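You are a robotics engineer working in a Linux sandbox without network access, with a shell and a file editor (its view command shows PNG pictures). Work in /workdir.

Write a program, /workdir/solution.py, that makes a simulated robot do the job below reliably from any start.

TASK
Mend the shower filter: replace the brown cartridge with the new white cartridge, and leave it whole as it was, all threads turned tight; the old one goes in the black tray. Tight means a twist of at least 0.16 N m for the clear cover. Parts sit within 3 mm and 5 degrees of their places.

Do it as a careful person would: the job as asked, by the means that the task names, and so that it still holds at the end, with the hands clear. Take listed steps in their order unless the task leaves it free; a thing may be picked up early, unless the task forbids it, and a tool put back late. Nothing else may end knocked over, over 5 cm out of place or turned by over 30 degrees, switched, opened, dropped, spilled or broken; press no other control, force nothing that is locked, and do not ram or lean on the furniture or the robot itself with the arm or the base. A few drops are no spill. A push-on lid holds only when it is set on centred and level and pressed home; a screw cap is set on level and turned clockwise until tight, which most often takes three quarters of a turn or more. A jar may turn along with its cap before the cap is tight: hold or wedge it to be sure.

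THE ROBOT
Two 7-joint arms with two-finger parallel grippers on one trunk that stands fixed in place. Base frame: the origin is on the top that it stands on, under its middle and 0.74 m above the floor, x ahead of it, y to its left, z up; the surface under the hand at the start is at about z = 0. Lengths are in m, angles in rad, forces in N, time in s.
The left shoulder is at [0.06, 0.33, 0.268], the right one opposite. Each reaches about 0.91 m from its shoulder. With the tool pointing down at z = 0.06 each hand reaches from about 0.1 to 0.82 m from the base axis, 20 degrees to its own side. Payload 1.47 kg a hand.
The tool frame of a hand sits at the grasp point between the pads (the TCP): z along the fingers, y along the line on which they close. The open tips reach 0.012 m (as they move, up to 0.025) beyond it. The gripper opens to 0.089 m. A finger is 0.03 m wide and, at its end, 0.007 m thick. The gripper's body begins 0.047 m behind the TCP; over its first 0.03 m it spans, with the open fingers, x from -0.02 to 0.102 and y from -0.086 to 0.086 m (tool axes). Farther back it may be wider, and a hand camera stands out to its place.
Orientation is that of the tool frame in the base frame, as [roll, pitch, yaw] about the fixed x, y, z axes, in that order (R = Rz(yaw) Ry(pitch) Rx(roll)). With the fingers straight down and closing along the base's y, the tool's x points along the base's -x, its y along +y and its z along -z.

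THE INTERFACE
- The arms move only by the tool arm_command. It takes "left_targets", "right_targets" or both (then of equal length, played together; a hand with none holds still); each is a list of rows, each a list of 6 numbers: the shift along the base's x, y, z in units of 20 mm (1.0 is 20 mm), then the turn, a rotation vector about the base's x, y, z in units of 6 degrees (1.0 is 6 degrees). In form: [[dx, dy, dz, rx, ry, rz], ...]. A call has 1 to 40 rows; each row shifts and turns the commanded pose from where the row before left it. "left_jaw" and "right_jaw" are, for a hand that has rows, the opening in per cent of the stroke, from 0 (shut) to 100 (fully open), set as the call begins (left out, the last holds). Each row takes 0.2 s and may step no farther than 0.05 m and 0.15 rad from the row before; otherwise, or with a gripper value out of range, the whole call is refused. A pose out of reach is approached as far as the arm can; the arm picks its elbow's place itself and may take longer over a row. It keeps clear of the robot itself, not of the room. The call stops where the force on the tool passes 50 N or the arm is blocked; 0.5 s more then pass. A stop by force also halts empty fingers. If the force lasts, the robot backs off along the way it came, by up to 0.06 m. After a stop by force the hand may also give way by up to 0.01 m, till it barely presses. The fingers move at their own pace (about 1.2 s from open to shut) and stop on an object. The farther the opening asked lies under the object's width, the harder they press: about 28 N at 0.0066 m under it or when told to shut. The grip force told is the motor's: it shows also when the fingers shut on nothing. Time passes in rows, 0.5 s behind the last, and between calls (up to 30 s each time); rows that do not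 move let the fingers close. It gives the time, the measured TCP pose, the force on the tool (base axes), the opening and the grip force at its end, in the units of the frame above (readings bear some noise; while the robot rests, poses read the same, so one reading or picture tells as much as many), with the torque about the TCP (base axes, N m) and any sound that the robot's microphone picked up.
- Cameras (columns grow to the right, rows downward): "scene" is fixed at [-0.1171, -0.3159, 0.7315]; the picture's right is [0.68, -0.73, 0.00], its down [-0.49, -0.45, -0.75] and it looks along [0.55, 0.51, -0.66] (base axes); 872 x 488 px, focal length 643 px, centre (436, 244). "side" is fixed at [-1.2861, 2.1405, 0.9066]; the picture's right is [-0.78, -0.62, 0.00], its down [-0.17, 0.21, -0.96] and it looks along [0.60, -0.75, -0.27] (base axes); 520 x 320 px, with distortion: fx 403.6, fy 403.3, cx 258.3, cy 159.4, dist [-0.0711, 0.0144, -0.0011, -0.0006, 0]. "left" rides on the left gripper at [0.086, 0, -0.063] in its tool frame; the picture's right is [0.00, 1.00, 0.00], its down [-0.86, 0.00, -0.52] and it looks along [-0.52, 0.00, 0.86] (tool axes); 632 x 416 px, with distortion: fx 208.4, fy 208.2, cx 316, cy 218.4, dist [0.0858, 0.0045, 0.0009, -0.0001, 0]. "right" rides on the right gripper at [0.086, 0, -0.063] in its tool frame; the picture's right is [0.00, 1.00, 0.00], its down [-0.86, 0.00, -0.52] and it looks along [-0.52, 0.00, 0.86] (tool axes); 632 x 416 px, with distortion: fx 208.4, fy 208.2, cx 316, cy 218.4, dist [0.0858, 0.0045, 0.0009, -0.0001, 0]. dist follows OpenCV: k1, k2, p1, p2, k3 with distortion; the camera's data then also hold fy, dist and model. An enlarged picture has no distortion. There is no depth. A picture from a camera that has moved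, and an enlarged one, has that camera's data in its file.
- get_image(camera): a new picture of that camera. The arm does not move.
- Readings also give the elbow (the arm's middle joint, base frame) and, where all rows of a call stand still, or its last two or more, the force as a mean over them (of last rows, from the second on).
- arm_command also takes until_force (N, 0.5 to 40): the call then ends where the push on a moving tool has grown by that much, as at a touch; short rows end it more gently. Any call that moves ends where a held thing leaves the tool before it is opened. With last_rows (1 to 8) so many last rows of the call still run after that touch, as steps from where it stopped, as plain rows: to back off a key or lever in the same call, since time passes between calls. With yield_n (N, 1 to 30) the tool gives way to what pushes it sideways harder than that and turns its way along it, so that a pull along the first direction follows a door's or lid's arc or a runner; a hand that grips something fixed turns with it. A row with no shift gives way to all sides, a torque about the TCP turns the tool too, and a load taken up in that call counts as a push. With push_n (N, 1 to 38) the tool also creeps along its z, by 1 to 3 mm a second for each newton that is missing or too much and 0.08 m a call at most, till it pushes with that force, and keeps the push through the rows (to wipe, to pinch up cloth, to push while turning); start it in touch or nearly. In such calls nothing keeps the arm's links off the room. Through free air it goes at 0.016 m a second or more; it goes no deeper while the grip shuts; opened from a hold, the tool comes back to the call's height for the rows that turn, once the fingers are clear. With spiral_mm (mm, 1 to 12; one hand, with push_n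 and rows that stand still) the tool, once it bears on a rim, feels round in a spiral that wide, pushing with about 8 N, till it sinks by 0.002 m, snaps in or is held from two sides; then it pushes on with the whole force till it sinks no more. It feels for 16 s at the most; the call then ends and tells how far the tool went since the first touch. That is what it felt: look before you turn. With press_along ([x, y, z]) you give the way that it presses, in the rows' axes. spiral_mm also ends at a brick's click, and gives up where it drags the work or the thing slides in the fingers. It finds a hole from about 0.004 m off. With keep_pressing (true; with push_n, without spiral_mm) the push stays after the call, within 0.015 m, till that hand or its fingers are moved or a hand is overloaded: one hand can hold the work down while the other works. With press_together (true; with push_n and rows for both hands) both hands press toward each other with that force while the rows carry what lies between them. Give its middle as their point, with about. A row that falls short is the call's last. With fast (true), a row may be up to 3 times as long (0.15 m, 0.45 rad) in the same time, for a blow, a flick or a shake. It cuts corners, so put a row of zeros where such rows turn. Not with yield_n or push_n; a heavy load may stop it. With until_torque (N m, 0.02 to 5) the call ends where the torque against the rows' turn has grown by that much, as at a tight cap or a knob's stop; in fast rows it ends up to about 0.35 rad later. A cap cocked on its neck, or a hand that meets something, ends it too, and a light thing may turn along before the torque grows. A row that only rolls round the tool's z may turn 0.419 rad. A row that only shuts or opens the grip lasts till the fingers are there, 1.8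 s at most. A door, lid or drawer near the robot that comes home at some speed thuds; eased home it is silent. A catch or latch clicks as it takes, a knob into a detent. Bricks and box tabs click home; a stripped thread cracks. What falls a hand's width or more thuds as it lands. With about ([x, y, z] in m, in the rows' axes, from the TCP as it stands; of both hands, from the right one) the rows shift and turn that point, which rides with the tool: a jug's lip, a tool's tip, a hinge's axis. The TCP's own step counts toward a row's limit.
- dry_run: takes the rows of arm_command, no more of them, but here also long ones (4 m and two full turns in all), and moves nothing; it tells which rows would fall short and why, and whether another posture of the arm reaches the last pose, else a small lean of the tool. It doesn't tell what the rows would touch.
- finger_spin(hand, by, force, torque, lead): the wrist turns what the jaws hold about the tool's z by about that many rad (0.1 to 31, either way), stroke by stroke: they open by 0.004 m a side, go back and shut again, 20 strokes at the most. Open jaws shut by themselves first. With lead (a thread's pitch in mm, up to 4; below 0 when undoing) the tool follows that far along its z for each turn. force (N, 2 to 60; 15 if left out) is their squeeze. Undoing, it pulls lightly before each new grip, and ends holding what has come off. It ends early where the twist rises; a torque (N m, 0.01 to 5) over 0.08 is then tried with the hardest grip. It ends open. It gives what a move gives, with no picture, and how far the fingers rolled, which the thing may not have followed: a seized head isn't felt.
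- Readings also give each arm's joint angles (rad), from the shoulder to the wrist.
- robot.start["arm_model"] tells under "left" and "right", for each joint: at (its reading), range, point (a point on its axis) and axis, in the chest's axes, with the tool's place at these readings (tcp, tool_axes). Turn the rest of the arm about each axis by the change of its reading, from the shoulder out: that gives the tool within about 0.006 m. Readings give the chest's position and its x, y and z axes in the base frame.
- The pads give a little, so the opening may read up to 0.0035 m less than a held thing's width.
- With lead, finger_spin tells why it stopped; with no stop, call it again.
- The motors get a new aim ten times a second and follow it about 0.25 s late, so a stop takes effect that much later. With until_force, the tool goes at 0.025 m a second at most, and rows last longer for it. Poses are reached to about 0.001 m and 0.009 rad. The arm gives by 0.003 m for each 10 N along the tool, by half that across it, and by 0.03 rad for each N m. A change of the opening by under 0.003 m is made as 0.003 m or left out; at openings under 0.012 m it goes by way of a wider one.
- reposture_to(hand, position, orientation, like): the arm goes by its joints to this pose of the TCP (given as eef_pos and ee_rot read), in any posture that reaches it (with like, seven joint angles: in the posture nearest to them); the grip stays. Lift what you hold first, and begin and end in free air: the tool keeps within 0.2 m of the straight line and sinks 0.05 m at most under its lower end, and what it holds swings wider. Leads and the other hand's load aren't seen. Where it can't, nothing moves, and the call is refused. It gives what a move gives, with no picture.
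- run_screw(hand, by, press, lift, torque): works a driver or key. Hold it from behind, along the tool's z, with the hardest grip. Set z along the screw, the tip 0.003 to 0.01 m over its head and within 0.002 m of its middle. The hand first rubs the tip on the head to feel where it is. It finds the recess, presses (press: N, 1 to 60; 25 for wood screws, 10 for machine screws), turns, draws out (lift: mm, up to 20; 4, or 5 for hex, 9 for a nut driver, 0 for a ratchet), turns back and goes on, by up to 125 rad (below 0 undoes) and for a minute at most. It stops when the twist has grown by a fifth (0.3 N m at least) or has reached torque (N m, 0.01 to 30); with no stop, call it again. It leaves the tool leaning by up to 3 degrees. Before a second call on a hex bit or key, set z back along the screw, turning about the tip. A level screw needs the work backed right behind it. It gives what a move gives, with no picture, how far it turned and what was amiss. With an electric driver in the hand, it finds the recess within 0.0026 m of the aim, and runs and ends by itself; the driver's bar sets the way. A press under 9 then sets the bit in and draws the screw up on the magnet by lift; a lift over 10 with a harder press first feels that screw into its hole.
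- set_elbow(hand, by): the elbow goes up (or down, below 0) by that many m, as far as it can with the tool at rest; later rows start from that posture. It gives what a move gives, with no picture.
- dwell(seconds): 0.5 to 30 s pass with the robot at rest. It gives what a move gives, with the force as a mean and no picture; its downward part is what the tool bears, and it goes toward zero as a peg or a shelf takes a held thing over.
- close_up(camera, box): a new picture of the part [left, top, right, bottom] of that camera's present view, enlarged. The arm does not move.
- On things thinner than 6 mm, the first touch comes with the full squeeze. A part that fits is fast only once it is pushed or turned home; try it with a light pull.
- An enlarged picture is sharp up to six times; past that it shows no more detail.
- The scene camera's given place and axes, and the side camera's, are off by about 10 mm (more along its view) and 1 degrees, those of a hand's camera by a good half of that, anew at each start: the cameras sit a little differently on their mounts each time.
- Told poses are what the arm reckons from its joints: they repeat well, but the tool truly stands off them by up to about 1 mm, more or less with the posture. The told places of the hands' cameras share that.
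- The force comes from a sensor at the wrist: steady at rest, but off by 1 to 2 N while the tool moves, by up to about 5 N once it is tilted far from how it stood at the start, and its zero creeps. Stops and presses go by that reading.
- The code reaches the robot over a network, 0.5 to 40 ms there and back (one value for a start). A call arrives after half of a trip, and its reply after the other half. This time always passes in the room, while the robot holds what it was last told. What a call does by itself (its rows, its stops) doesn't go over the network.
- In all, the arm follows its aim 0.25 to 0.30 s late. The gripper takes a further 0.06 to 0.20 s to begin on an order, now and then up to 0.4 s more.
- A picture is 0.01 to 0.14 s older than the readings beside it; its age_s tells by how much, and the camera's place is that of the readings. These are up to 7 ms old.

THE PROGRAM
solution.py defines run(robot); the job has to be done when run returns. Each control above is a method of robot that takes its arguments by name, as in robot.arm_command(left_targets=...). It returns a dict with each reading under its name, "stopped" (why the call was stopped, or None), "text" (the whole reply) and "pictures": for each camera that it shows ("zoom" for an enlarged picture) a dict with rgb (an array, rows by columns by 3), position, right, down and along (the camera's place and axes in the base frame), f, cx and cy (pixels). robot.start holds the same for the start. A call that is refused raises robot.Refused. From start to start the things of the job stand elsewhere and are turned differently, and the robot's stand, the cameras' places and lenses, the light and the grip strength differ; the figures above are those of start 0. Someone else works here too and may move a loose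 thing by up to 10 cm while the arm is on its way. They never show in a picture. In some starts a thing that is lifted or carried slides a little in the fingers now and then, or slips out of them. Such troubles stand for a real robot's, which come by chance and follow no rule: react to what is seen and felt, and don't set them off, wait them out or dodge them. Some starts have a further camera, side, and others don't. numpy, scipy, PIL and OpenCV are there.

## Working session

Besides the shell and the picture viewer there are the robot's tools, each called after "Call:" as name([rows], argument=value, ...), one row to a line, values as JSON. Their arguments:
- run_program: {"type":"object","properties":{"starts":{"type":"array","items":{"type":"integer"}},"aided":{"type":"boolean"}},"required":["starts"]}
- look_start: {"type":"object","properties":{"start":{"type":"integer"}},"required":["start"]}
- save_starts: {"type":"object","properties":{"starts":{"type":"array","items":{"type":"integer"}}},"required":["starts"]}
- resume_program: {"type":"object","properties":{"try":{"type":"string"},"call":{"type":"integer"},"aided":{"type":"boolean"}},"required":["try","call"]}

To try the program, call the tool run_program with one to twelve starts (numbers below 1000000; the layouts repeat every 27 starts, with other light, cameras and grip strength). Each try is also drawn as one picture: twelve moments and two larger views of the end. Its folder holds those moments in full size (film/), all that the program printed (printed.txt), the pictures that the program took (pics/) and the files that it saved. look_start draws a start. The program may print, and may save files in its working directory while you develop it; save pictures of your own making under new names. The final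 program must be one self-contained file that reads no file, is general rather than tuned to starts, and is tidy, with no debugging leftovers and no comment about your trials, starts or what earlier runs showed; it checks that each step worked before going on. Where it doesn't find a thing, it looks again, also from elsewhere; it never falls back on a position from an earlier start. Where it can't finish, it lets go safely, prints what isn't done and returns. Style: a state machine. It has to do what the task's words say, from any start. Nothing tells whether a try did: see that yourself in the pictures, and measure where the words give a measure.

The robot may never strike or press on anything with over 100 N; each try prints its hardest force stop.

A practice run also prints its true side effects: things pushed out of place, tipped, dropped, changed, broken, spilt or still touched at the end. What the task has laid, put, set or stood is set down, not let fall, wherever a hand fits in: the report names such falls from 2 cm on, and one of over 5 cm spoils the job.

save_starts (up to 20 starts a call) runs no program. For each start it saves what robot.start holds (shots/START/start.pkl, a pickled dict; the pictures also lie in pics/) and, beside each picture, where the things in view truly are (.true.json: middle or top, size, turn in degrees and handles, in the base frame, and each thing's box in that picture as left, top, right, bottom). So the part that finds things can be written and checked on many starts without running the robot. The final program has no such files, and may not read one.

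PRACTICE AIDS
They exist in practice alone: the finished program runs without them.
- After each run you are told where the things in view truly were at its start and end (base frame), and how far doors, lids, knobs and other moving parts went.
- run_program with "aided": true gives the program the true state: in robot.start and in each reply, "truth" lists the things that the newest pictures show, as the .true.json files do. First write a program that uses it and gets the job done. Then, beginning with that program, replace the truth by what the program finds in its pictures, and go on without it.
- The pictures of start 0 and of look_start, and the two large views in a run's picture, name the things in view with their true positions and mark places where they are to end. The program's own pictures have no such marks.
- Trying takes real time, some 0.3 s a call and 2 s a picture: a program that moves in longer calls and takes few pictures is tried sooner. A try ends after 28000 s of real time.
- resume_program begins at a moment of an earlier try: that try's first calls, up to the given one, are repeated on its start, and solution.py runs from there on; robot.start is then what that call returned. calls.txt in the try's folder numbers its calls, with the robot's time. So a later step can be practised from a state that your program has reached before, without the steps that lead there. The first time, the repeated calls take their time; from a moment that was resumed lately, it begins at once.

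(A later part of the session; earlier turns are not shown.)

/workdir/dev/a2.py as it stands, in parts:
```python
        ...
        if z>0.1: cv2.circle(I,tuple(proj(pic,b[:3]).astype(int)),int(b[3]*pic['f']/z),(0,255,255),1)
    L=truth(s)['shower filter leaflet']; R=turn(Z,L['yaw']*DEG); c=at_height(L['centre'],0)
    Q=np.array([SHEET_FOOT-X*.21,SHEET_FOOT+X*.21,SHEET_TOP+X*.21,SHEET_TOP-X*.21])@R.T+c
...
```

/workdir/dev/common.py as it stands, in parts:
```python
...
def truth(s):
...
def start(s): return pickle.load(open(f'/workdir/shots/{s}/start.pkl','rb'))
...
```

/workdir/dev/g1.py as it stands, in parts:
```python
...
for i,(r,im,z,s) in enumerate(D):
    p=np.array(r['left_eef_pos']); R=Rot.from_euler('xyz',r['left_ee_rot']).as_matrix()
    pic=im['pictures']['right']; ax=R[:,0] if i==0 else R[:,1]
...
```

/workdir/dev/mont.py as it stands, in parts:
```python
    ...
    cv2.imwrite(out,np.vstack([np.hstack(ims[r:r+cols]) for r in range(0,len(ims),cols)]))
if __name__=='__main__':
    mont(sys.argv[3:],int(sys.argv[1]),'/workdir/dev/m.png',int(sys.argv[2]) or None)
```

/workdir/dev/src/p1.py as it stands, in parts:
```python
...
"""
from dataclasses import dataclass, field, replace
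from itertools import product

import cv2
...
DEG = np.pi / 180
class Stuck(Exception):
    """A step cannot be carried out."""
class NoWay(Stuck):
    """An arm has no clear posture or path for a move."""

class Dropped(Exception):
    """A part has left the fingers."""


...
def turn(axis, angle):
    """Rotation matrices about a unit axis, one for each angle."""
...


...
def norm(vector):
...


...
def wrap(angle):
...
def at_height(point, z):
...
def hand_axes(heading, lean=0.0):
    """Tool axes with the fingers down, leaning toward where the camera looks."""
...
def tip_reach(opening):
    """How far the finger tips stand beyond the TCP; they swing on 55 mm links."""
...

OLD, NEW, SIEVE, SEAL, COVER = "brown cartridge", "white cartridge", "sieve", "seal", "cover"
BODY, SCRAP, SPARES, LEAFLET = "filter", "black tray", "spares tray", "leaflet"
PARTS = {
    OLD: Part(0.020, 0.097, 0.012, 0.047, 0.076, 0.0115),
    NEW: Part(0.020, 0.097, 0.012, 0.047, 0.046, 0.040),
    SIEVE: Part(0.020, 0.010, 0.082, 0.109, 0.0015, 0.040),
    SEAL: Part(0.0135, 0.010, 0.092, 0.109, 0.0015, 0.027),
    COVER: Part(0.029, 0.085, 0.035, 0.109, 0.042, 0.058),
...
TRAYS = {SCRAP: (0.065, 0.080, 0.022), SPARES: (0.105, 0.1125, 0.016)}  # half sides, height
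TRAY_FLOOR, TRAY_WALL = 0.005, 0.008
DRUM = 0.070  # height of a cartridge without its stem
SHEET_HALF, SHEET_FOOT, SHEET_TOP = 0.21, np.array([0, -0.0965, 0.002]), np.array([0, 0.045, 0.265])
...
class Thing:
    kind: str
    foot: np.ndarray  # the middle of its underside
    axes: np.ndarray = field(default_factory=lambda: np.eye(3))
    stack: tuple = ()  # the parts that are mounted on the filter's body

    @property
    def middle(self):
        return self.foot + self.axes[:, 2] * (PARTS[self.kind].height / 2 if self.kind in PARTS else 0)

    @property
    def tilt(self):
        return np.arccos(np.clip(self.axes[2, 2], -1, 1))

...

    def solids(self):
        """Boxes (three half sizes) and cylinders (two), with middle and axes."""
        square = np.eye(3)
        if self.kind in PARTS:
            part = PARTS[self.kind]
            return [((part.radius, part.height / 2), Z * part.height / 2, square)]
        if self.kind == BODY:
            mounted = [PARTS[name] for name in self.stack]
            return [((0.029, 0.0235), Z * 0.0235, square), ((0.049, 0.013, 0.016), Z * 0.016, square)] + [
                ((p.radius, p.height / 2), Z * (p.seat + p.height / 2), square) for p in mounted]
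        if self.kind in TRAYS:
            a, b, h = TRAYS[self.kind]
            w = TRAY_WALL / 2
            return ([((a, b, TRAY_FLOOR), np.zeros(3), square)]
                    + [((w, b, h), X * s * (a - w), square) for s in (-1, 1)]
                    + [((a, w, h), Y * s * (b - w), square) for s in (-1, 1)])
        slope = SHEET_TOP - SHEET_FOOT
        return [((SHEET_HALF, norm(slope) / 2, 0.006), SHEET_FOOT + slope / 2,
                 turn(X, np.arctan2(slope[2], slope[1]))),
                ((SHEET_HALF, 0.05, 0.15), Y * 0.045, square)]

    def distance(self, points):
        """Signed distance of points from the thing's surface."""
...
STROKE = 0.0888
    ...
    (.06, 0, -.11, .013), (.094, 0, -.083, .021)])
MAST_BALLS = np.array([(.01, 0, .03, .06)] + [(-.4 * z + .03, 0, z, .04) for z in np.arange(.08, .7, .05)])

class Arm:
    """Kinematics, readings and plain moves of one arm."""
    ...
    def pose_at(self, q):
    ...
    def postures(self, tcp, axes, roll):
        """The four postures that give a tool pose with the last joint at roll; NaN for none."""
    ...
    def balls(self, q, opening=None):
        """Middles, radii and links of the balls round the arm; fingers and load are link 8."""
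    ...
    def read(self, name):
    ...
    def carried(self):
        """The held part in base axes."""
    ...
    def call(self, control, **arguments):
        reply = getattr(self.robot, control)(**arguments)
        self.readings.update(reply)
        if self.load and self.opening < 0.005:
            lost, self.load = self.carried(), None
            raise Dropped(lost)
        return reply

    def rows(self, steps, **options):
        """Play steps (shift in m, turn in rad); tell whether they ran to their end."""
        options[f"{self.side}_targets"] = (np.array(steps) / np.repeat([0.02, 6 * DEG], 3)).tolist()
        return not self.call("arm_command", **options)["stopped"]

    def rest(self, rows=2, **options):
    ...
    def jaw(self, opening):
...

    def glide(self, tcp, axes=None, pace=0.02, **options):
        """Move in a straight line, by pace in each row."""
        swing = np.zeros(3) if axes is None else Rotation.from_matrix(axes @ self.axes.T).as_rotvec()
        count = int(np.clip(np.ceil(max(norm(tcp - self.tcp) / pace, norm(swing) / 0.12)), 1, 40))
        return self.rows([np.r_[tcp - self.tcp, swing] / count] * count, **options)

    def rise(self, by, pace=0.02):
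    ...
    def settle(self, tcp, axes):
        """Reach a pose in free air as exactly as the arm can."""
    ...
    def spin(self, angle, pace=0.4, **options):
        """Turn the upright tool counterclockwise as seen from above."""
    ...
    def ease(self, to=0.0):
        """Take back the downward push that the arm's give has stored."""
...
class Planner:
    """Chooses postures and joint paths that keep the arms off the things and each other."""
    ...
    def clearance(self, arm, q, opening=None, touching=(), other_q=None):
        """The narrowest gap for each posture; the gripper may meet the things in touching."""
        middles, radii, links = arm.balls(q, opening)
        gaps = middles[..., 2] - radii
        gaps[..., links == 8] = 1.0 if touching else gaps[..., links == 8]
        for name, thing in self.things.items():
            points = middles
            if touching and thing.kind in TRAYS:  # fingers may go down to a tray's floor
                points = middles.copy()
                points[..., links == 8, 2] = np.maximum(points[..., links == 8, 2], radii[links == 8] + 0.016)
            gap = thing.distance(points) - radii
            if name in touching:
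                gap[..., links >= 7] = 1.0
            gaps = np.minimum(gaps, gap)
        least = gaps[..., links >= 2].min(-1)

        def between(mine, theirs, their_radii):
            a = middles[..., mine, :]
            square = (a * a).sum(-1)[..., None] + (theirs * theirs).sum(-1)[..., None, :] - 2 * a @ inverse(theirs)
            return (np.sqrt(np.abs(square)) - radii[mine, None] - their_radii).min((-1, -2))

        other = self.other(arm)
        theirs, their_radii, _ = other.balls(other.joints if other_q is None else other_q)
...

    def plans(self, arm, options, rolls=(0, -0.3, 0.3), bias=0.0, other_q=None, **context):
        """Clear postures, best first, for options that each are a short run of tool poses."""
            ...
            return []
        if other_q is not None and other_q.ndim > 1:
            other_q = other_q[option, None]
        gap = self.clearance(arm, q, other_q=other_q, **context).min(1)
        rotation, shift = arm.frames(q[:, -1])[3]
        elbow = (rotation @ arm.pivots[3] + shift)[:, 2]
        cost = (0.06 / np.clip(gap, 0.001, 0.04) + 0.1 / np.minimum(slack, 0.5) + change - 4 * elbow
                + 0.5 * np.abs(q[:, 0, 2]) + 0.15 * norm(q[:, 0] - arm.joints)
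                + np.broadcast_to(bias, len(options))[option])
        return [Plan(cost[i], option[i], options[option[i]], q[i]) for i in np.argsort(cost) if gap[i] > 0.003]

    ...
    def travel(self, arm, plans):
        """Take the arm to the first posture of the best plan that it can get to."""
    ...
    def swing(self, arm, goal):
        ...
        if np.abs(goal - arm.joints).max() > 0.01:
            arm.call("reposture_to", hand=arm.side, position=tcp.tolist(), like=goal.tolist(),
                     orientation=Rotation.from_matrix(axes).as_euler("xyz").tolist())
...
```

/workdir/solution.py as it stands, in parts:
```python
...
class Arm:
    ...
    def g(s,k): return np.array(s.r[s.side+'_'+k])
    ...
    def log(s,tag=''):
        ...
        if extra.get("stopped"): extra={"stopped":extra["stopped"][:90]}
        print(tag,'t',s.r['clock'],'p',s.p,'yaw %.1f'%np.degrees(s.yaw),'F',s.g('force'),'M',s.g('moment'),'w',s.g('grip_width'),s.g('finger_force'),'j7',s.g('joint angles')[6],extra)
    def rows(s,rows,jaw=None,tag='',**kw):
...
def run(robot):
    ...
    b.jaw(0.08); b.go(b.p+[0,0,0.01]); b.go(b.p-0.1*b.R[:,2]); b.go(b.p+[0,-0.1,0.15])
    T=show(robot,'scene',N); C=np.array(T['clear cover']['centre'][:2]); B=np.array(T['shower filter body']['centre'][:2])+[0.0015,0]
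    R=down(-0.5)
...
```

View /workdir/dev/m.png

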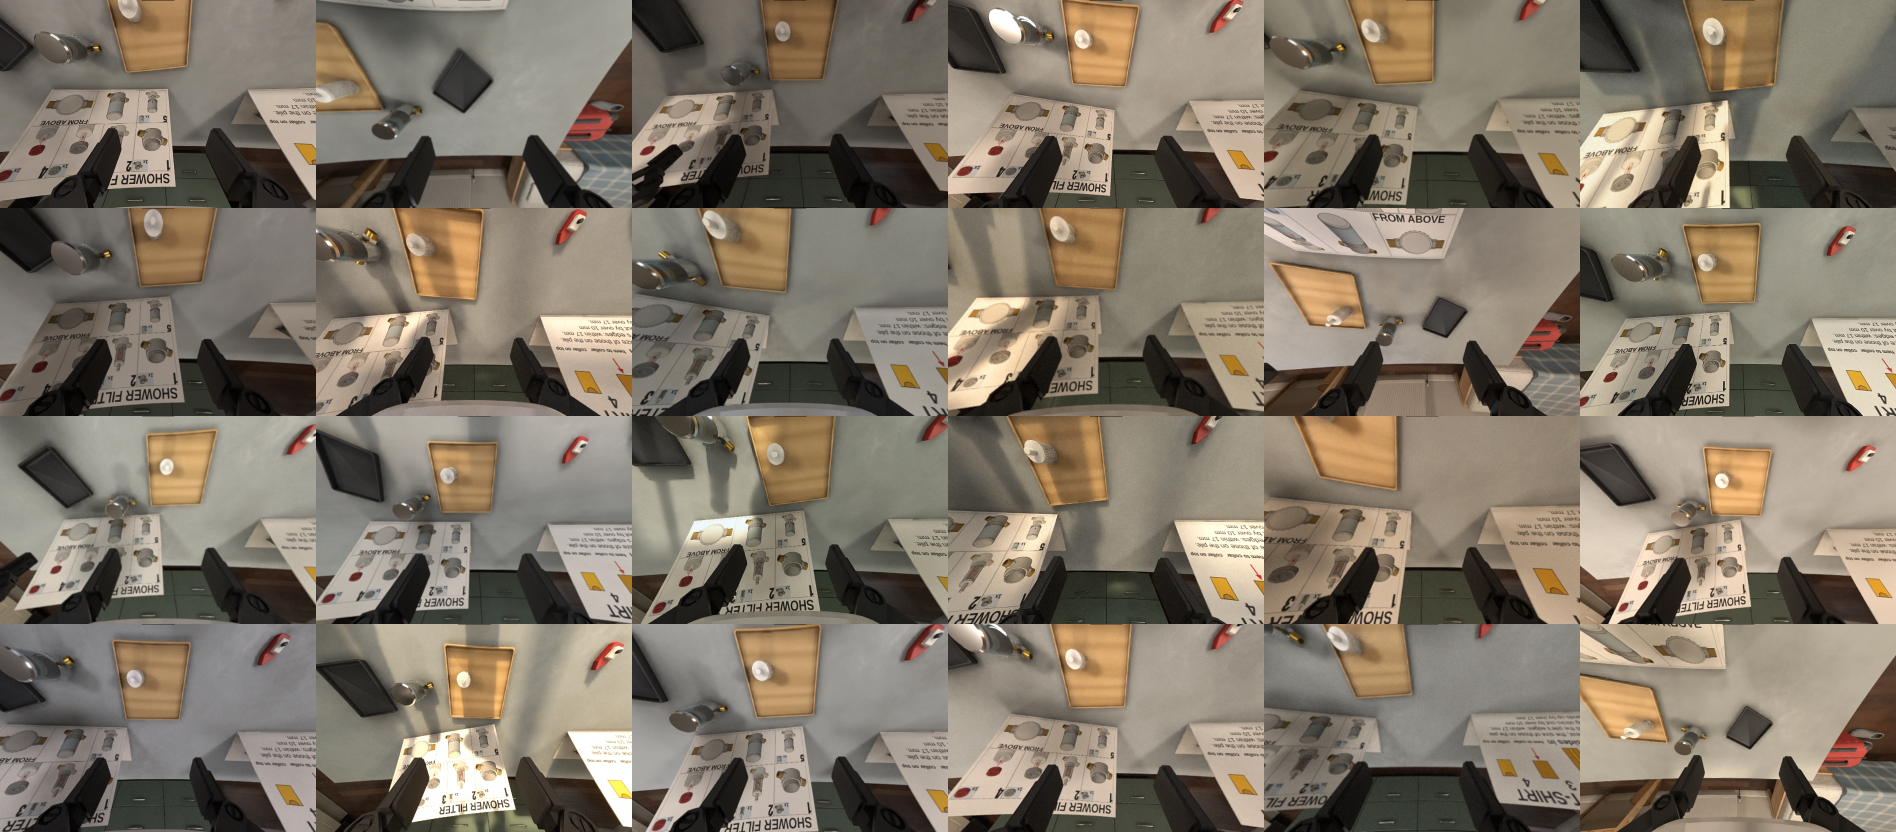

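```bash
cd /workdir/dev; python3 - <<'E'
s=open('src/p1.py').read()
s=s.replace('''from dataclasses import dataclass, field, replace
from itertools import product
''','''from collections import Counter
from dataclasses import dataclass, field
from enum import Enum, auto
from itertools import product
''')
s=s.replace('''class Dropped(Exception):
    """A part has left the fingers."""
''','''class Lost(Stuck):
    """A thing is not where it was last known to be."""

    def __init__(self, thing, how):
        super().__init__(f"the {thing.kind} {how}")
        self.thing = thing
''')
s=s.replace("raise Dropped(lost)",'raise Lost(lost, "slipped from the fingers")')
s=s.replace("    stack: tuple = ()  # the parts that are mounted on the filter's body\n","")
s=s.replace('''            mounted = [PARTS[name] for name in self.stack]
            return [((0.029, 0.0235), Z * 0.0235, square), ((0.049, 0.013, 0.016), Z * 0.016, square)] + [
                ((p.radius, p.height / 2), Z * (p.seat + p.height / 2), square) for p in mounted]
''','''            return [((0.029, 0.0235), Z * 0.0235, square), ((0.049, 0.013, 0.016), Z * 0.016, square)]
''')
s=s.replace("(-.4 * z + .03, 0, z, .04)","(.02 - .27 * z, 0, z, .04)")
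s=s.replace('''        gaps[..., links == 8] = 1.0 if touching else gaps[..., links == 8]
''','''        if touching:
            gaps[..., links == 8] = 1.0
        if LEAFLET not in self.things:  # the tallest thing may stand anywhere
            gaps[..., links >= 4] -= SHEET_TOP[2]
''')
s=s.replace('''    def solids(self):''','''    def moved(self, shift, rotation=np.eye(3), about=0.0):
        return Thing(self.kind, rotation @ (self.foot - about) + about + shift, rotation @ self.axes)

    def covers(self, point, margin=0.0):
        """Whether a point lies over this tray."""
        return (np.abs((point - self.foot) @ self.axes)[:2] < np.array(TRAYS[self.kind][:2]) + margin).all()

    def solids(self):''')
open('src/p1.py','w').write(s)
E
cat > src/p3.py <<'E'


# --------------------------------------------------------------------- job

ORDER = (NEW, SIEVE, SEAL, COVER)
PUSH_FITS = (OLD, NEW, SEAL)
HOLDS = {SEAL: (0.066, 0.040), OLD: (0.054, 0.049)}  # height and width of what the helper grips
HEADINGS = np.arange(-180, 180, 10) * DEG
CRUISE = 0.15             # height at which fingers and loads pass over all parts
LOOKOUT = 0.36            # height at which the hands pass over the leaflet
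THREAD = 3 * 2 * np.pi    # turn of the cover from free to seated
THREAD_RISE = 0.009
TIGHT, AIMED_TWIST = 0.16, 0.27
FIRM_PUSH, LIGHT_PUSH = 38, 10  # the table's friction under these holds the body still


class State(Enum):
    SURVEY = auto()
    DECIDE = auto()
    LOOSEN = auto()
    UNSCREW = auto()
    PULL = auto()
    PICK = auto()
    PARK = auto()
    DISCARD = auto()
    FIT = auto()
    PRESS = auto()
    SCREW = auto()
    TIGHTEN = auto()
    CHECK = auto()
    RECOVER = auto()
    SEARCH = auto()
    FINISH = auto()
    DONE = auto()


def grip_poses(thing, heading, lean=0.0):
    """Tool poses over a part, with the part lifted, and at the part."""
    part, axes = PARTS[thing.kind], hand_axes(heading, lean)
    tips = thing.foot + thing.axes[:, 2] * (part.grip_at + 0.015 * abs(np.sin(lean)))
    tcp = tips - axes[:, 2] * tip_reach(part.grip_width)
    return [(tcp + Z * rise, axes) for rise in (CRUISE - tips[2], CRUISE - thing.foot[2], 0)]


def place_poses(load, foot, heading):
    """Tool poses that hold a load upright over a place, and on it."""
    axis = load.axes[:, 2]
    axes = hand_axes(heading, np.arctan2(-axis[0], -axis[2]))
    return [(point - axes @ load.foot, axes) for point in (at_height(foot, CRUISE), foot)]


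def hold_poses(foot, kind, heading, dip):
    """The helper's way in from the side to what it grips while a part is pulled."""
    height, width = HOLDS[kind]
    axes = hand_axes(heading, dip - np.pi / 2)
    tcp = at_height(foot, height) + axes[:, 2] * (0.008 - tip_reach(width))
    aside = tcp - 0.05 * axes[:, 2]
    return [(aside + 0.11 * Z, axes), (aside, axes), (tcp, axes)]


class Job:
    """The state machine; each state is the method of its name and returns the next state."""

    def __init__(self, robot):
        readings = dict(robot.start)
        self.arms = [Arm(robot, side, readings) for side in ("left", "right")]
        self.arm = self.worker = self.arms[0]
        self.scene = Scene()
        self.things, self.stack = self.scene.things, self.scene.stack
        self.planner = Planner(self.arms, self.things)
        self.part = None    # the part in work
        self.lost = None    # the thing to search for
        self.seated = True  # whether the top part of the stack is known to be home
        self.twist = 0.0    # with which the cover was tightened
        self.checked = False
        self.setbacks = Counter()

    def run(self):
        state = State.SURVEY
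        while state is not State.DONE:
            try:
                state = getattr(self, state.name.lower())()
            except (Stuck, self.arm.robot.Refused) as trouble:
                print(f"{state.name.lower()}: {trouble}")
                state = self.set_back(state, trouble)
        print(self.report())

    def set_back(self, state, trouble):
        if state is State.FINISH:
            return State.DONE
        if isinstance(trouble, Lost):
            self.lost = self.things[trouble.thing.kind] = trouble.thing
        self.setbacks[state, self.part] += 1
        return State.RECOVER if self.setbacks[state, self.part] <= 4 else State.FINISH

    def report(self):
        if self.checked:
            return f"Done: the cartridge is replaced and the cover tightened with {self.twist:.2f} N m."
        left = [f"the {name} is not fitted" for name in ORDER if name not in self.stack or NEW not in self.stack]
        left += [] if self.scrapped() else [f"the {OLD} is not in the {SCRAP}"]
        left += [] if self.twist >= TIGHT else [f"the {COVER} is not tightened"]
        return "Not done: " + "; ".join(left or ["the result is not confirmed"]) + "."

    def scrapped(self):
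        return OLD in self.things and OLD not in self.stack and self.things[SCRAP].covers(self.things[OLD].middle)

    # States.

    def survey(self):
        """Find the things from above and share out the work between the hands."""
        for arm in self.arms:
            arm.rise(max(LOOKOUT - arm.tcp[2], 0.0))
        views = []
        for turns, places in enumerate([((0.27, 0.2, 0), (0.45, 0.2, 180)),
                                        ((0.36, 0.3, -90), (0.36, 0.12, -135)),
                                        ((0.52, 0.3, -120), (0.22, 0.3, -45))]):
            for (x, y, heading), arm in product(places, self.arms):
                self.look_from(arm, np.array([x, y * arm.outward, LOOKOUT]), heading * DEG * arm.outward)
                views.append(View.take(arm))
            missing = self.scene.discover(views)
            if not missing:
                self.arm = self.worker = min(self.arms, key=lambda arm: norm(self.things[NEW].foot - arm.shoulder))
                self.stand_by(self.helper)
                return State.DECIDE
        raise Stuck(f"the {missing} is nowhere to be seen")

    def decide(self):
        """Choose the next step from where the parts are."""
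        if self.lost:
            return State.SEARCH
        wanted = ORDER[min(len(self.stack), 3)]
        if self.arm.load:
            self.part = self.arm.load.kind
            if self.part == OLD:
                return State.DISCARD
            return State.FIT if self.part == wanted and self.scrapped() else State.PARK
        if OLD not in self.stack and not self.scrapped():
            self.part = OLD
            self.use(self.helper if self.reaches(self.helper, OLD, SCRAP) else self.worker)
            return State.PICK
        self.use(self.worker)
        if OLD in self.stack:
            self.part = self.stack[-1]
            return {COVER: State.LOOSEN, SIEVE: State.PICK}.get(self.part, State.PULL)
        if not self.seated:
            self.part = self.stack[-1]
            return State.SCREW if self.part == COVER else State.PRESS
        self.part = wanted
        if wanted not in self.stack:
            return State.PICK
        return State.TIGHTEN if self.twist < TIGHT else State.CHECK

    def loosen(self):
        """Break the cover loose while pressing the filter onto the table."""
        arm = self.arm
        zero = self.clamp_cover(self.sweep()[0])
        for step in range(12):
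            arm.spin(5 * DEG, 0.045, push_n=FIRM_PUSH, keep_pressing=True)
            if step >= 3 and zero - arm.twist < 0.08:
                arm.ease()
                return State.UNSCREW
        arm.ease()
        arm.spin(-60 * DEG, 0.1)
        raise Stuck("the filter turns along with its cover")

    def unscrew(self):
        """Turn the cover until it lifts off without the filter's weight."""
        arm, (low, high), turned = self.arm, self.sweep(), 0.0
        while turned < 2 * THREAD:
            zero = self.regrip(low, THREAD_RISE * min(turned / THREAD, 1))
            arm.spin(high - low, push_n=LIGHT_PUSH)
            arm.ease()
            turned += high - low
            if turned > THREAD + 1.0:
                standing = arm.tcp
                arm.rise(0.008, pace=0.004)
                arm.rest(3)
                if zero - arm.push < 2.5:
                    self.scene.shift(BODY, at_height(standing - self.things[BODY].foot, 0))
                    self.things[COVER].foot = at_height(arm.tcp, PARTS[COVER].seat + THREAD_RISE + 0.008)
                    self.lift(COVER)
                    return State.DECIDE
                arm.feel(standing - 0.004 * Z, 3.0, pace=0.002)
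        raise Stuck("the cover does not come off")

    def pull(self):
        """Pull the top part out of its push fit while the helper holds what is under it."""
        arm, helper, name = self.arm, self.helper, self.part
        for _ in range(3):
            (heading, dip), hold, lean, grip = self.team_plan(name)
            self.planner.travel(arm, [grip])
            self.planner.travel(helper, [hold])
            if self.scene.locate(arm, name) < 0.012:
                break
            self.stand_by(helper)
        else:
            raise Stuck("the filter does not stay in one place")
        helper.jaw(HOLDS[name][1] + 0.022)
        for tcp, axes in hold_poses(self.things[BODY].foot, name, heading, dip)[1:]:
            if not helper.feel(tcp, 6.0, axes):
                raise Stuck("the helper meets something on its way")
        helper.grip(HOLDS[name][1], BODY)
        self.scene.measure(arm, name)
        self.grasp(name, heading, lean)
        self.lift(name)
        self.withdraw(helper)
        return State.DECIDE

    def pick(self):
        """Take up a loose part."""
        name = self.part
        index = self.approach(name, lambda: [grip_poses(self.things[name], h) for h in HEADINGS],
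                              PARTS[name].grip_width + 0.022)
        self.grasp(name, HEADINGS[index])
        self.lift(name)
        return State.DECIDE

    def park(self):
        """Stand the held part on a free spot near the filter."""
        arm = self.arm
        for _ in range(3):
            plans, spots = self.parking()
            plan = self.planner.travel(arm, plans)
            self.scene.review(View.take(arm))
            if self.room_at(spots[plan.option]) > -0.01:
                self.set_down(spots[plan.option])
                return State.DECIDE
        raise Stuck(f"there is no room for the {self.part}")

    def discard(self):
        """Stand the old cartridge in the black tray, or else where the other hand can take it."""
        if not self.reaches(self.arm, SCRAP):
            return State.PARK
        self.approach(SCRAP, lambda: [place_poses(self.arm.load, self.things[SCRAP].foot + Z * TRAY_FLOOR, h)
                                      for h in HEADINGS])
        self.set_down(self.things[SCRAP].foot + Z * TRAY_FLOOR)
        return State.DECIDE

    def fit(self):
        """Lower the held part onto the filter until it is engaged."""
        arm, name, part = self.arm, self.part, PARTS[self.part]
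        headings = [self.sweep()[1]] if name == COVER else HEADINGS
        carrier = NEW if name in (SIEVE, SEAL) else BODY

        def poses(height, heading):
            thing = self.things[carrier]
            mouth = thing.foot + thing.axes[:, 2] * (part.mouth - thing.foot[2])
            return place_poses(arm.load, at_height(mouth, height), heading)

        heading = headings[self.approach(carrier, lambda: [poses(part.seat, h) for h in headings])]
        self.scene.inspect(arm)
        arm.settle(*poses(part.mouth + 0.008, heading)[1])
        if name != COVER and self.setbacks[State.FIT, name]:
            arm.feel(poses(part.mouth - 0.003, heading)[1][0], 3.0, pace=0.002)
            arm.rest(4, push_n=12, spiral_mm=4)
            arm.ease()
        arm.feel(poses(part.seat, heading)[1][0], 16.0 if name in PUSH_FITS else 4.0, pace=0.002)
        arm.ease()
        self.scene.inspect(arm)
        engaged = part.seat + THREAD_RISE + 0.002 if name == COVER else part.mouth - 0.003
        if arm.carried().foot[2] > engaged:
            raise Stuck(f"the {name} does not go on")
        self.stack.append(name)
        self.seated = False
        if name == COVER:
            self.things[name], arm.load = arm.carried(), None
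            return State.SCREW
        self.release()
        return State.PRESS

    def press(self):
        """Press the top part home with the finger tips and check its height."""
        name, part = self.part, PARTS[self.part]
        self.approach(name, lambda: [grip_poses(self.things[name], h) for h in HEADINGS], stay=True)
        proud = self.touch_top(name, 38.0 if name in PUSH_FITS else 5.0)
        if proud > 0.002:
            raise Stuck(f"the {name} stands {proud * 1000:.0f} mm over its seat")
        self.things[name].foot = at_height(self.things[name].foot, part.seat)
        self.seated = True
        return State.DECIDE

    def screw(self):
        """Turn the cover down to its seat."""
        arm, (low, high) = self.arm, self.sweep()
        if arm.tcp[2] > CRUISE:
            self.approach(COVER, lambda: [grip_poses(self.things[COVER], high)], STROKE)
            self.grasp(COVER, high)
        for stroke in range(1, int(1.6 * THREAD / (high - low)) + 2):
            stopped = not arm.spin(low - high, push_n=LIGHT_PUSH, until_torque=0.07)
            arm.ease()
            if stopped and stroke * (high - low) > THREAD - 1.0:
                break
            self.regrip(high, THREAD_RISE * max(1 - stroke * (high - low) / THREAD, 0))
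        self.let_cover_go()
        proud = self.touch_top(COVER, 5.0)
        if proud > 0.002:
            raise Stuck(f"the cover stands {proud * 1000:.0f} mm over its seat")
        self.things[COVER].foot = at_height(self.things[BODY].foot, PARTS[COVER].seat)
        self.seated = True
        return State.DECIDE

    def tighten(self):
        """Turn the seated cover until the wrist feels the aimed twist."""
        arm = self.arm
        zero, twists = self.clamp_cover(np.mean(self.sweep()) + 0.5), [0.0]
        while len(twists) < 16 and min(twists[-2:]) < AIMED_TWIST:
            arm.rows([np.r_[0, 0, 0, -0.035 * Z]] * 2 + [np.zeros(6)], push_n=FIRM_PUSH, keep_pressing=True)
            twists.append(arm.twist - zero)
        arm.ease()
        self.let_cover_go()
        if sorted(twists)[-2] < TIGHT + 0.04:
            raise Stuck("the cover does not get tight")
        self.twist = sorted(twists)[-2]
        return State.DECIDE

    def check(self):
        """See that the filter stands whole and the old cartridge is in its tray."""
        self.scene.locate(self.arm, BODY)
        self.checked = self.scrapped()
        return State.FINISH if self.checked else State.DECIDE

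    def recover(self):
        """Get both hands free and up after a setback."""
        self.back_off(self.arm)
        if self.things:
            self.withdraw(self.planner.other(self.arm))
        return State.DECIDE if self.things else State.SURVEY

    def search(self):
        """Look for a lost thing from several sides."""
        self.scene.locate(self.arm, self.lost.kind)
        self.lost = None
        return State.DECIDE

    def finish(self):
        """Put down what is held and take the hands away."""
        self.back_off(self.arm)
        self.withdraw(self.planner.other(self.arm))
        if self.arm.load:
            self.park()
        self.stand_by(self.arm)
        return State.DONE

    # Choices.

    @property
    def helper(self):
        return self.planner.other(self.worker)

    def reaches(self, arm, *names):
        return all(norm((self.things[name].foot - arm.shoulder)[:2]) < 0.65 for name in names)

    def sweep(self):
        """The widest range of headings through which the worker can turn on the cover."""
        cover = Thing(COVER, at_height(self.things[BODY].foot, 0.02))
        inward = self.arm.shoulder - cover.foot
        headings = np.arctan2(inward[1], inward[0]) + np.linspace(-2.7, 2.7, 37)
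        plans = self.planner.plans(self.arm, [grip_poses(cover, h)[::2] for h in headings], rolls=(0,),
                                   opening=0.08, touching=self.scene.names(BODY), gap=0.012)
        clear = np.unique([plan.option for plan in plans])
        run = max(np.split(clear, np.flatnonzero(np.diff(clear) > 1) + 1), key=len)
        if len(run) < 8:
            raise NoWay("there is no room to turn the cover")
        return headings[run[0]], headings[run[-1]]

    def team_plan(self, name):
        """Postures in which the helper holds the filter and the worker grips a part on it."""
        touching = self.scene.names(BODY)
        sides, leans = list(product(HEADINGS, np.array([12, 17, 22]) * DEG)), np.array([0, 6, 12, 16]) * DEG
        options = [hold_poses(self.things[BODY].foot, name, *side) for side in sides]
        for hold in self.planner.plans(self.helper, options, rolls=np.linspace(-3, 3, 13), other_q=np.zeros(7),
                                       opening=HOLDS[name][1] + 0.022, touching=touching)[:60]:
            options = [grip_poses(self.things[name], sides[hold.option][0], lean) for lean in leans]
            grips = self.planner.plans(self.worker, options, bias=10 * leans, other_q=hold.postures[-1],
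                                       opening=PARTS[name].grip_width + 0.022, touching=touching)
            if grips:
                return sides[hold.option], hold, leans[grips[0].option], grips[0]
        raise NoWay("the hands cannot both get at the filter")

    def room_at(self, spot):
        """By how much a spot has more room than a part and the hand that takes it need."""
        wanted = {LEAFLET: 0.06, SCRAP: 0.04, SPARES: 0.04, SIEVE: 0.055, SEAL: 0.055, BODY: 0.06}
        room = []
        for name, thing in self.things.items():
            gap = thing.distance(at_height(spot, max(thing.middle[2], 0.01)))
            if name in TRAYS:
                gap = (np.abs((spot - thing.foot) @ thing.axes)[:2] - TRAYS[name][:2]).max()
                gap = abs(gap + TRAY_WALL / 2) if name == SPARES else gap
            room.append(gap - wanted.get(name, 0.085))
        return min(room)

    def parking(self):
        """Plans to stand the load on free spots that leave the helper's way open, and their spots."""
        arm, other, home = self.arm, self.planner.other(self.arm), self.things[BODY].foot
        known = [a.shoulder for a in self.arms] + [p for thing in self.things.values() for p in thing.corners()]
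        hull = cv2.convexHull(np.float32(known)[:, :2] * 1000)
        spots = [home + (x, y, 0) for x, y in product(np.arange(-0.3, 0.31, 0.02), repeat=2)]
        spots = [at_height(s, self.scene.floor(s)) for s in spots
                 if cv2.pointPolygonTest(hull, tuple(s[:2] * 1000), True) > 10 and self.room_at(s) > 0]
        if self.part == OLD:
            spots = [s for s in spots if norm((s - other.shoulder)[:2]) < 0.62]
        for name in set(HOLDS) & set(self.stack):
            middles, radii, _ = self.helper.balls(self.team_plan(name)[1].postures, STROKE)
            spots = [s for s in spots if (Thing(self.part, s).distance(middles) - radii).min() > 0.03]
        cost = [20 * norm(s - home) - 60 * min(self.room_at(s), 0.02) for s in spots]
        options = [(cost[i], spots[i], h) for i in np.argsort(cost)[:60] for h in HEADINGS[::3]]
        if not options:
            raise NoWay(f"there is no room for the {self.part}")
        cost, spots, _ = zip(*options)
        poses = [place_poses(arm.load, spot, heading) for _, spot, heading in options]
        return self.planner.plans(arm, poses, bias=np.array(cost), touching=[self.part],
                                  opening=PARTS[self.part].grip_width + 0.022), spots

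    # Moves that the states share.

    def use(self, arm):
        if arm is not self.arm:
            self.stand_by(self.arm)
            self.arm = arm

    def look_from(self, arm, tcp, heading):
        turns = np.linspace(-0.9, 0.9, 7)
        options = [[(tcp, hand_axes(heading + by))] for by in turns]
        self.planner.travel(arm, self.planner.plans(arm, options, bias=5 * np.abs(turns)))

    def stand_by(self, arm):
        tcp = at_height(arm.shoulder + (0.27, 0.15 * arm.outward, 0), LOOKOUT + 0.02)
        if norm(arm.tcp - tcp) > 0.01:
            self.look_from(arm, tcp, -arm.outward * np.pi / 2)

    def back_off(self, arm):
        """Let go of what is not carried, and rise over all parts."""
        arm.ease()
        if not arm.load and arm.read("finger_force") > 5:
            arm.jaw(arm.opening + 0.018)
        lowest = arm.carried().foot[2] if arm.load else arm.tcp[2] - 0.025
        if lowest < CRUISE - 0.005:
            arm.rise(CRUISE - lowest, pace=0.01)

    def withdraw(self, arm):
        """Let go of the filter, if the hand is at it, and leave the way it came."""
        if arm.tcp[2] < CRUISE:
            arm.jaw(max(arm.opening, 0.07))
            arm.glide(arm.tcp - 0.05 * arm.axes[:, 2], pace=0.01)
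            arm.rise(0.11)
        self.stand_by(arm)

    def approach(self, name, options, opening=None, stay=False):
        """Go over a thing by one of the options and see it there; tell which option it was."""
        arm = self.arm
        for _ in range(4):
            plans = self.planner.plans(arm, options(), opening=opening, touching=self.scene.names(name))
            if stay:
                plans.sort(key=lambda plan: plan.cost + 5 * norm(plan.postures[0] - arm.joints))
            plan = self.planner.travel(arm, plans)
            shift = self.scene.locate(arm, name)
            if shift < 0.02 and not arm.calibrated and not arm.load:
                self.calibrate(name)
            elif shift < 0.012:
                return plan.option
        raise Stuck(f"the {name} does not stay in one place")

    def calibrate(self, name):
        """Find how the camera sits on the hand by viewing a thing from three sides and two heights."""
        arm, foot, views = self.arm, self.things[name].foot, []
        inward = np.arctan2(*(arm.shoulder - foot)[1::-1])
        sides = np.array([2.0, 0, -2.0]) * np.copysign(1, wrap(arm.heading - inward))
        for side, heights in zip(sides, [(0.17, 0.25), (0.25, 0.17), (0.17, 0.25)]):
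            turns = np.linspace(-0.6, 0.6, 5)
            options = [[(at_height(foot, z), hand_axes(inward + side + by)) for z in heights] for by in turns]
            plans = self.planner.plans(arm, options, rolls=(0,), bias=5 * np.abs(turns))
            if plans:
                plan = self.planner.travel(arm, plans)
                views.append(View.take(arm, self.scene.group(name)))
                arm.glide(*plan.poses[1])
                views.append(View.take(arm, self.scene.group(name)))
        self.scene.calibrate(arm, name, views)

    def grasp(self, name, heading, lean=0.0, deeper=0.0):
        arm, width = self.arm, PARTS[name].grip_width
        over, _, (tcp, axes) = grip_poses(self.things[name], heading, lean)
        arm.jaw(width + 0.022)
        arm.settle(*over)
        if not arm.feel(tcp - deeper * Z, axes=axes):
            raise Stuck(f"the fingers meet something over the {name}")
        zero = arm.twist
        arm.grip(width, name)
        return zero

    def lift(self, name):
        arm = self.arm
        arm.take(self.things.pop(name))
        if name in self.stack:
            self.stack.remove(name)
            arm.rise(PARTS[name].mouth + 0.005 - arm.carried().foot[2], pace=0.004)
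        arm.rise(CRUISE - arm.carried().foot[2], pace=0.015)

    def release(self):
        arm, thing = self.arm, self.arm.carried()
        self.things[thing.kind], arm.load = thing, None
        arm.jaw(arm.opening + 0.014)
        arm.rise(CRUISE + 0.025 - arm.tcp[2], pace=0.015)

    def set_down(self, spot):
        arm, name, heading = self.arm, self.part, self.arm.heading
        self.scene.inspect(arm)
        over, (tcp, axes) = place_poses(arm.load, spot, heading)
        arm.settle(*over)
        if not arm.feel(tcp + 0.012 * Z):
            raise Stuck(f"the {name} meets something on its way down")
        if arm.feel(tcp - 0.012 * Z, 3.0, pace=0.002):
            raise Stuck(f"nothing bears the {name}")
        self.release()
        self.things[name] = Thing(name, spot)
        self.scene.locate(arm, name)

    def touch_top(self, name, force):
        """Press on a mounted part, astride the stem; tell how far it stands over its seat."""
        arm, part, thing = self.arm, PARTS[name], self.things[name]
        top = part.seat + (DRUM if name == NEW else part.height) + tip_reach(0.018)
        arm.jaw(0.018)
        arm.settle(at_height(thing.foot + thing.axes[:, 2] * part.height, CRUISE + 0.025), hand_axes(arm.heading))
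        arm.feel(at_height(arm.tcp, top - 0.006), pace=0.003)
        if force > 10:
            arm.rest(5, push_n=force)
            arm.ease()
            arm.rise(0.004)
            arm.feel(at_height(arm.tcp, top - 0.006), pace=0.002)
        proud = arm.tcp[2] - top
        arm.rise(CRUISE + 0.025 - arm.tcp[2])
        return proud

    def clamp_cover(self, heading):
        """Take the cover deep in the hand and press on it; tell the wrist's twist before."""
        self.approach(COVER, lambda: [grip_poses(self.things[COVER], heading)], STROKE)
        zero = self.grasp(COVER, heading, deeper=0.015)
        self.arm.rest(6, push_n=FIRM_PUSH, keep_pressing=True)
        return zero

    def regrip(self, heading, rise):
        """Swing the open hand back round the cover; tell the force on the free hand."""
        arm = self.arm
        inward = np.arctan2(*(arm.shoulder - arm.tcp)[1::-1])
        cover = Thing(COVER, at_height(arm.tcp, PARTS[COVER].seat + rise))
        arm.jaw(0.076)
        arm.glide(*grip_poses(cover, arm.heading)[-1], pace=0.01)
        arm.spin(wrap(heading - inward) - wrap(arm.heading - inward))
        arm.settle(*grip_poses(cover, heading)[-1])
        zero = arm.push
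        arm.grip(PARTS[COVER].grip_width, COVER)
        return zero

    def let_cover_go(self):
        self.scene.shift(BODY, at_height(self.arm.tcp - self.things[COVER].foot, 0))
        self.arm.jaw(0.076)
        self.arm.rise(CRUISE + 0.025 - self.arm.tcp[2])


def run(robot):
    Job(robot).run()
E
python3 - <<'E'
s=open('src/p1.py').read()
s=s.replace('''    def glide(self, tcp''','''    def grip(self, width, name):
        self.jaw(0.0)
        if abs(self.opening - width) > 0.0045:
            raise Stuck(f"the {self.side} hand has no proper grip on the {name}")

    def glide(self, tcp''')
s=s.replace("bias=0.0, other_q=None, **context):","bias=0.0, gap=0.003, **context):")
s=s.replace('''        if other_q is not None and other_q.ndim > 1:
            other_q = other_q[option, None]
        gap = self.clearance(arm, q, other_q=other_q, **context).min(1)
''','''        gaps = self.clearance(arm, q, **context).min(1)
''')
s=s.replace("0.06 / np.clip(gap, 0.001, 0.04)","0.06 / np.clip(gaps, 0.001, 0.04)").replace("if gap[i] > 0.003]","if gaps[i] > gap]")
s=s.replace('''    def solids(self):''','''    def corners(self):
        """Points round what the thing stands on."""
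        a, b = TRAYS.get(self.kind, (SHEET_HALF, -SHEET_FOOT[1]) if self.kind == LEAFLET else (0.02, 0.02))[:2]
        return [self.foot + self.axes @ (x, y, 0) for x, y in product((-a, a), (-b, b))]

    def solids(self):''')
open('src/p1.py','w').write(s)
E
cat > src/stub.py <<'E'


class View:
    @staticmethod
    def take(arm, group=None):
        v=View(); v.arm=arm
        if group is None:
            r=arm.robot.get_image(camera=arm.side)
        else:
            pts=[]
            for t in group:
                if t.kind in TRAYS: pts+=t.corners(); continue
                rad,h=(0.05,0.047) if t.kind==BODY else (PARTS[t.kind].radius,PARTS[t.kind].height)
                pts+=[t.foot+t.axes@((rad+0.012)*np.cos(a),(rad+0.012)*np.sin(a),z) for a in np.arange(8)*np.pi/4 for z in (0,h)]
            d=(np.array(pts)-arm.tcp)@arm.axes-[0.086,0,-0.063]
            z=np.maximum(d@[-0.516,0,0.857],0.02); uv=np.c_[316+208*d[:,1]/z,218+208*(d@[-0.857,0,-0.516])/z]
            lo=np.clip(uv.min(0),0,[600,390]); hi=np.clip(uv.max(0),lo+20,[631,415])
            r=arm.robot.close_up(camera=arm.side,box=[int(x) for x in (*lo,*hi)])
        return v

class Scene:
    def __init__(s): s.things={}; s.stack=[]
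    def names(s,name): return [BODY]+s.stack if name==BODY or name in s.stack else [name]
    def group(s,name): return [s.things[n] for n in s.names(name)]
    def floor(s,p): return TRAY_FLOOR if any(s.things[n].covers(p) for n in TRAYS) else 0.0
    def shift(s,name,by):
        for n in s.names(name): s.things[n]=s.things[n].moved(by)
    def discover(s,views):
        s.things.update({k:true_thing(k) for k in NAMES}); s.stack[:]=[OLD,SIEVE,SEAL,COVER]
    def review(s,view):
        for k in s.things: s.things[k]=true_thing(k)
    def locate(s,arm,name):
        b=s.things[name].foot
        s.review(View.take(arm)); s.measure(arm,name)
        return norm((b-s.things[name].foot)[:2])
    def measure(s,arm,name): s.review(View.take(arm,s.group(name)))
    def inspect(s,arm):
        View.take(arm,[arm.carried()]); arm.take(true_thing(arm.load.kind))
    def calibrate(s,arm,name,views): arm.calibrated=True
E
cat > src/debug.py <<'E'


# ---- development only
import pickle, sys, time, traceback
np.set_printoptions(precision=4, suppress=True, linewidth=220)
NAMES={BODY:'shower filter body',OLD:'brown cartridge',NEW:'white cartridge',SIEVE:'steel sieve',SEAL:'red seal',COVER:'clear cover',SCRAP:'black tray',SPARES:'spares tray',LEAFLET:'shower filter leaflet'}
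TRUTH={}; RECORD=[]
def true_thing(k):
    t=TRUTH[NAMES[k]]; c=np.array(t['centre'])
    if k in PARTS: return Thing(k,c-Z*PARTS[k].height/2)
    return Thing(k,at_height(c,0),turn(Z,t['yaw']*DEG))
class Proxy:
    def __init__(s,robot): s._r=robot; s.start=robot.start; s.Refused=robot.Refused; s.n=0; s.job=None; s.see(robot.start)
    def see(s,r):
        for t in r.get('truth') or []:
            if 'centre' in t and t['name'] in NAMES.values():
                o=TRUTH.get(t['name'])
                if o and (norm(np.array(o['centre'])-t['centre'])>0.0025 or abs(o['tilt']-t['tilt'])>1 or (abs(o['yaw']-t['yaw'])>2 and t['name'] in (NAMES[BODY],NAMES[SCRAP],NAMES[SPARES],NAMES[LEAFLET]))): print('      T',t['name'],t['centre'],t['yaw'],t['tilt'])
                TRUTH[t['name']]=t
    def __getattr__(s,name):
        def call(**kw):
            s.n+=1
            who=[f.name for f in traceback.extract_stack()[:-1] if f.name not in('run','call','rows','<module>','<lambda>','<genexpr>','take','main','traced')][-4:]
            r=getattr(s._r,name)(**kw)
            J=s.job
            if name in('get_image','close_up'):
                s.see(r); p=dict(next(iter(r['pictures'].values()))); p['rgb']=cv2.imencode('.png',p['rgb'])[1]
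                arm=next(a for a in J.arms if a.side==kw['camera'])
                RECORD.append(dict(n=s.n,who=who,zoom=name=='close_up',side=arm.side,pic=p,truth={k:TRUTH.get(v) for k,v in NAMES.items()},
                    readings={k:v for k,v in arm.readings.items() if k.startswith(('left_','right_'))},stack=list(J.stack),part=J.part,mount=arm.mount.copy(),
                    load=arm.load and (arm.load.kind,arm.load.foot,arm.load.axes),things={k:(t.foot.copy(),t.axes.copy()) for k,t in J.things.items()}))
                print('  #%d'%s.n,'/'.join(who),name)
                return r
            side=kw.get('hand') or ('left' if 'left_targets' in kw else 'right'); g=lambda k:np.array(r[side+'_'+k])
            extra={k:str(v)[:70] for k,v in r.items() if not (k.startswith(('left_','right_')) or k in('text','truth','pictures','clock','chest position','chest axes','stops so far') or 'allow a turn' in k) and v is not None}
            if 'like' in kw and np.abs(g('joint angles')-kw['like']).max()>0.1: extra['unlike']=np.round(g('joint angles')-kw['like'],2)
            print('  #%d'%s.n,'/'.join(who),side[0],'t',r['clock'],g('eef_pos'),'F',g('force'),'Mz',g('moment')[2],'w',g('grip_width'),'q',np.round(g('joint angles'),1),extra or '')
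            return r
        return call
def run(robot):
    p=Proxy(robot); p.job=job=Job(p)
    for st in State:
        n=st.name.lower()
        if hasattr(job,n) and n!='decide':
            def wrapit(f,n):
                def traced(): print('STATE',n,job.part,job.arm.side,'cpu %.0f'%time.process_time()); return f()
                return traced
            setattr(job,n,wrapit(getattr(job,n),n))
    try: job.run()
    except Exception: traceback.print_exc(file=sys.stdout)
    pickle.dump(dict(start={k:v for k,v in robot.start.items() if k!='pictures'},record=RECORD),open('record.pkl','wb'))
    print('SUMMARY calls',p.n,'pictures',len(RECORD),'setbacks',{(k[0].name,k[1]):v for k,v in job.setbacks.items() if v},'cpu %.0f'%time.process_time())
E
cat > build.sh <<'E'
#!/bin/bash
# build.sh stub|debug|final
cd /workdir/dev/src
case $1 in
 stub) cat p1.py stub.py p3.py debug.py;;
 debug) cat p1.py p2.py p3.py debug.py;;
 final) cat p1.py p2.py p3.py;;
esac > /workdir/solution.py
python3 -m pyflakes /workdir/solution.py 2>/dev/null; python3 -c "import ast;ast.parse(open('/workdir/solution.py').read())"; wc -l /workdir/solution.py
E
chmod +x build.sh; ./build.sh stub
cat > fake.py <<'E'
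"""kinematic fake robot: checks planning on all layouts offline"""
import sys,time,io,contextlib,types,importlib.util
from common import *
src=''.join(open(f'/workdir/dev/src/{n}.py').read() for n in('p1','stub','p3'))
M=types.ModuleType('M'); sys.modules['M']=M; exec(compile(src,'fake_solution','exec'),M.__dict__); globals().update({k:v for k,v in M.__dict__.items() if k[0]!='_'})
np.set_printoptions(precision=3,suppress=True,linewidth=200)
NAMES={BODY:'shower filter body',OLD:'brown cartridge',NEW:'white cartridge',SIEVE:'steel sieve',SEAL:'red seal',COVER:'clear cover',SCRAP:'black tray',SPARES:'spares tray',LEAFLET:'shower filter leaflet'}
def go(s,verbose=False,jitter=None):
    st=start(s); T=truth(s)
    rb=types.SimpleNamespace(start=st,Refused=KeyError); job=Job(rb); stats=Counter(); notes=[]
    def tt(k):
        t=T.get(NAMES[k]) or T[NAMES[BODY]]; c=np.array(t['centre'])
        if k==NEW: return Thing(k,at_height(c,.005))
        if k in PARTS: return Thing(k,at_height(c,PARTS[k].seat))
        return Thing(k,at_height(c,0),turn(Z,t['yaw']*DEG))
    if any(NAMES[k] not in T for k in (BODY,NEW,SCRAP,SPARES,LEAFLET)): print(s,'incomplete truth',[k for k in NAMES if NAMES[k] not in T]); return
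    sc=job.scene
    def discover(v):
        sc.things.update({k:tt(k) for k in NAMES}); sc.stack[:]=[OLD,SIEVE,SEAL,COVER]
        if jitter: jitter(sc)
    sc.discover=discover; sc.review=lambda v:None; sc.locate=lambda a,n:0.; sc.measure=lambda a,n:None; sc.inspect=lambda a:None
    View.take=staticmethod(lambda *a:None)
    def setq(a,q):
        p,R=a.pose_at(q); a.readings.update({a.side+'_joint angles':q,a.side+'_eef_pos':p,a.side+'_ee_rot':Rot.from_matrix(R).as_euler('xyz')})
    for a in job.arms:
        def call(control,a=a,**kw):
            stats[control]+=1
            if control=='reposture_to': setq(a,np.array(kw['like'])); return {'stopped':None}
            if a.side+'_jaw' in kw: a.readings[a.side+'_grip_width']=kw[a.side+'_jaw']*STROKE/100
            for r in np.array(kw[a.side+'_targets']):
                if not r.any(): continue
                p=a.tcp+r[:3]*.02; R=Rot.from_rotvec(r[3:]*6*DEG).as_matrix()@a.axes
                Q=a.postures(p,R,a.joints[6]+np.linspace(-.5,.5,101)).reshape(-1,7); d=norm(Q-a.joints)
                if np.isnan(d).all(): notes.append('unreachable'); break
                q=Q[np.nanargmin(d)]; setq(a,q)
                if (q<a.limits[:,0]).any() or (q>a.limits[:,1]).any(): stats['limit']+=1
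            return {'stopped':None}
        a.call=call
        a.grip=lambda w,n,a=a:a.readings.update({a.side+'_grip_width':w})
        def feel(tcp,force=4.,axes=None,pace=0,a=a):
            if force==3.: a.glide(tcp+.012*Z,axes); return False
            a.glide(tcp,axes); return True
        a.feel=feel
    job.touch_top=lambda n,f:0.
    def tighten():
        job.clamp_cover(np.mean(job.sweep())+.5); job.let_cover_go(); job.twist=.3; return State.DECIDE
    job.tighten=tighten
    sd=job.set_down
    def set_down(spot): notes.append('%s@%s'%(job.part[:5],np.round(spot-job.things[BODY].foot,3))); sd(spot)
    job.set_down=set_down
    pull=job.pull
    def pull2():
        (h,d),hold,lean,grip=job.team_plan(job.part); notes.append('hold(%.0f,%.0f,%.0f,gap %.3f)'%(h/DEG,d/DEG,lean/DEG,job.planner.clearance(job.helper,hold.postures,other_q=np.zeros(7),opening=.07,touching=sc.names(BODY)).min())); return pull()
    job.pull=pull2
    un=job.unscrew
    def un2(): lo,hi=job.sweep(); notes.append('sweep %.1f'%(hi-lo)); return un()
    job.unscrew=un2
    t=time.time(); out=io.StringIO()
    with contextlib.redirect_stdout(out): job.run()
    print(s,job.worker.side,'%.0fs'%(time.time()-t),stats['reposture_to'],stats['limit'],*notes,'' if job.checked and not sum(job.setbacks.values()) else '\n    '+out.getvalue().replace('\n',' | ')[:400])
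    return job
if __name__=='__main__':
    for s in map(int,sys.argv[1:]): go(s)
E
OMP_NUM_THREADS=1 python3 fake.py 0 1 2
```

```text
1153 /workdir/solution.py
0 left 16s 37 0 sweep 5.4 cover@[ 0.06 -0.14  0.  ] hold(-160,22,16,gap 0.046) seal@[-0.14  0.    0.  ] sieve@[-0.14 -0.12  0.  ] hold(-140,17,12,gap 0.027) brown@[-0.024 -0.234  0.005] 
1 right 11s 36 0 sweep 5.4 cover@[-0.18  0.3   0.  ] hold(150,22,16,gap 0.044) seal@[-0.12  0.04  0.  ] sieve@[-0.18  0.1   0.  ] hold(60,22,16,gap 0.037) brown@[-0.092  0.198  0.005] 
2 left 11s 34 0 sweep 5.4 cover@[-0.12  0.02  0.  ] hold(-100,22,16,gap 0.041) seal@[ 0.   -0.16  0.  ] sieve@[-0.18 -0.08  0.  ] hold(-100,22,16,gap 0.037) brown@[-0.138 -0.196  0.005] 
    pick: the left arm has no clear way | pick: the left arm has no clear way | pick: the left arm has no clear way | pick: the left arm has no clear way | pick: the left arm has no clear way | Not done: the white cartridge is not fitted; the sieve is not fitted; the seal is not fitted; the cover is not fitted; the cover is not tightened. | 
```

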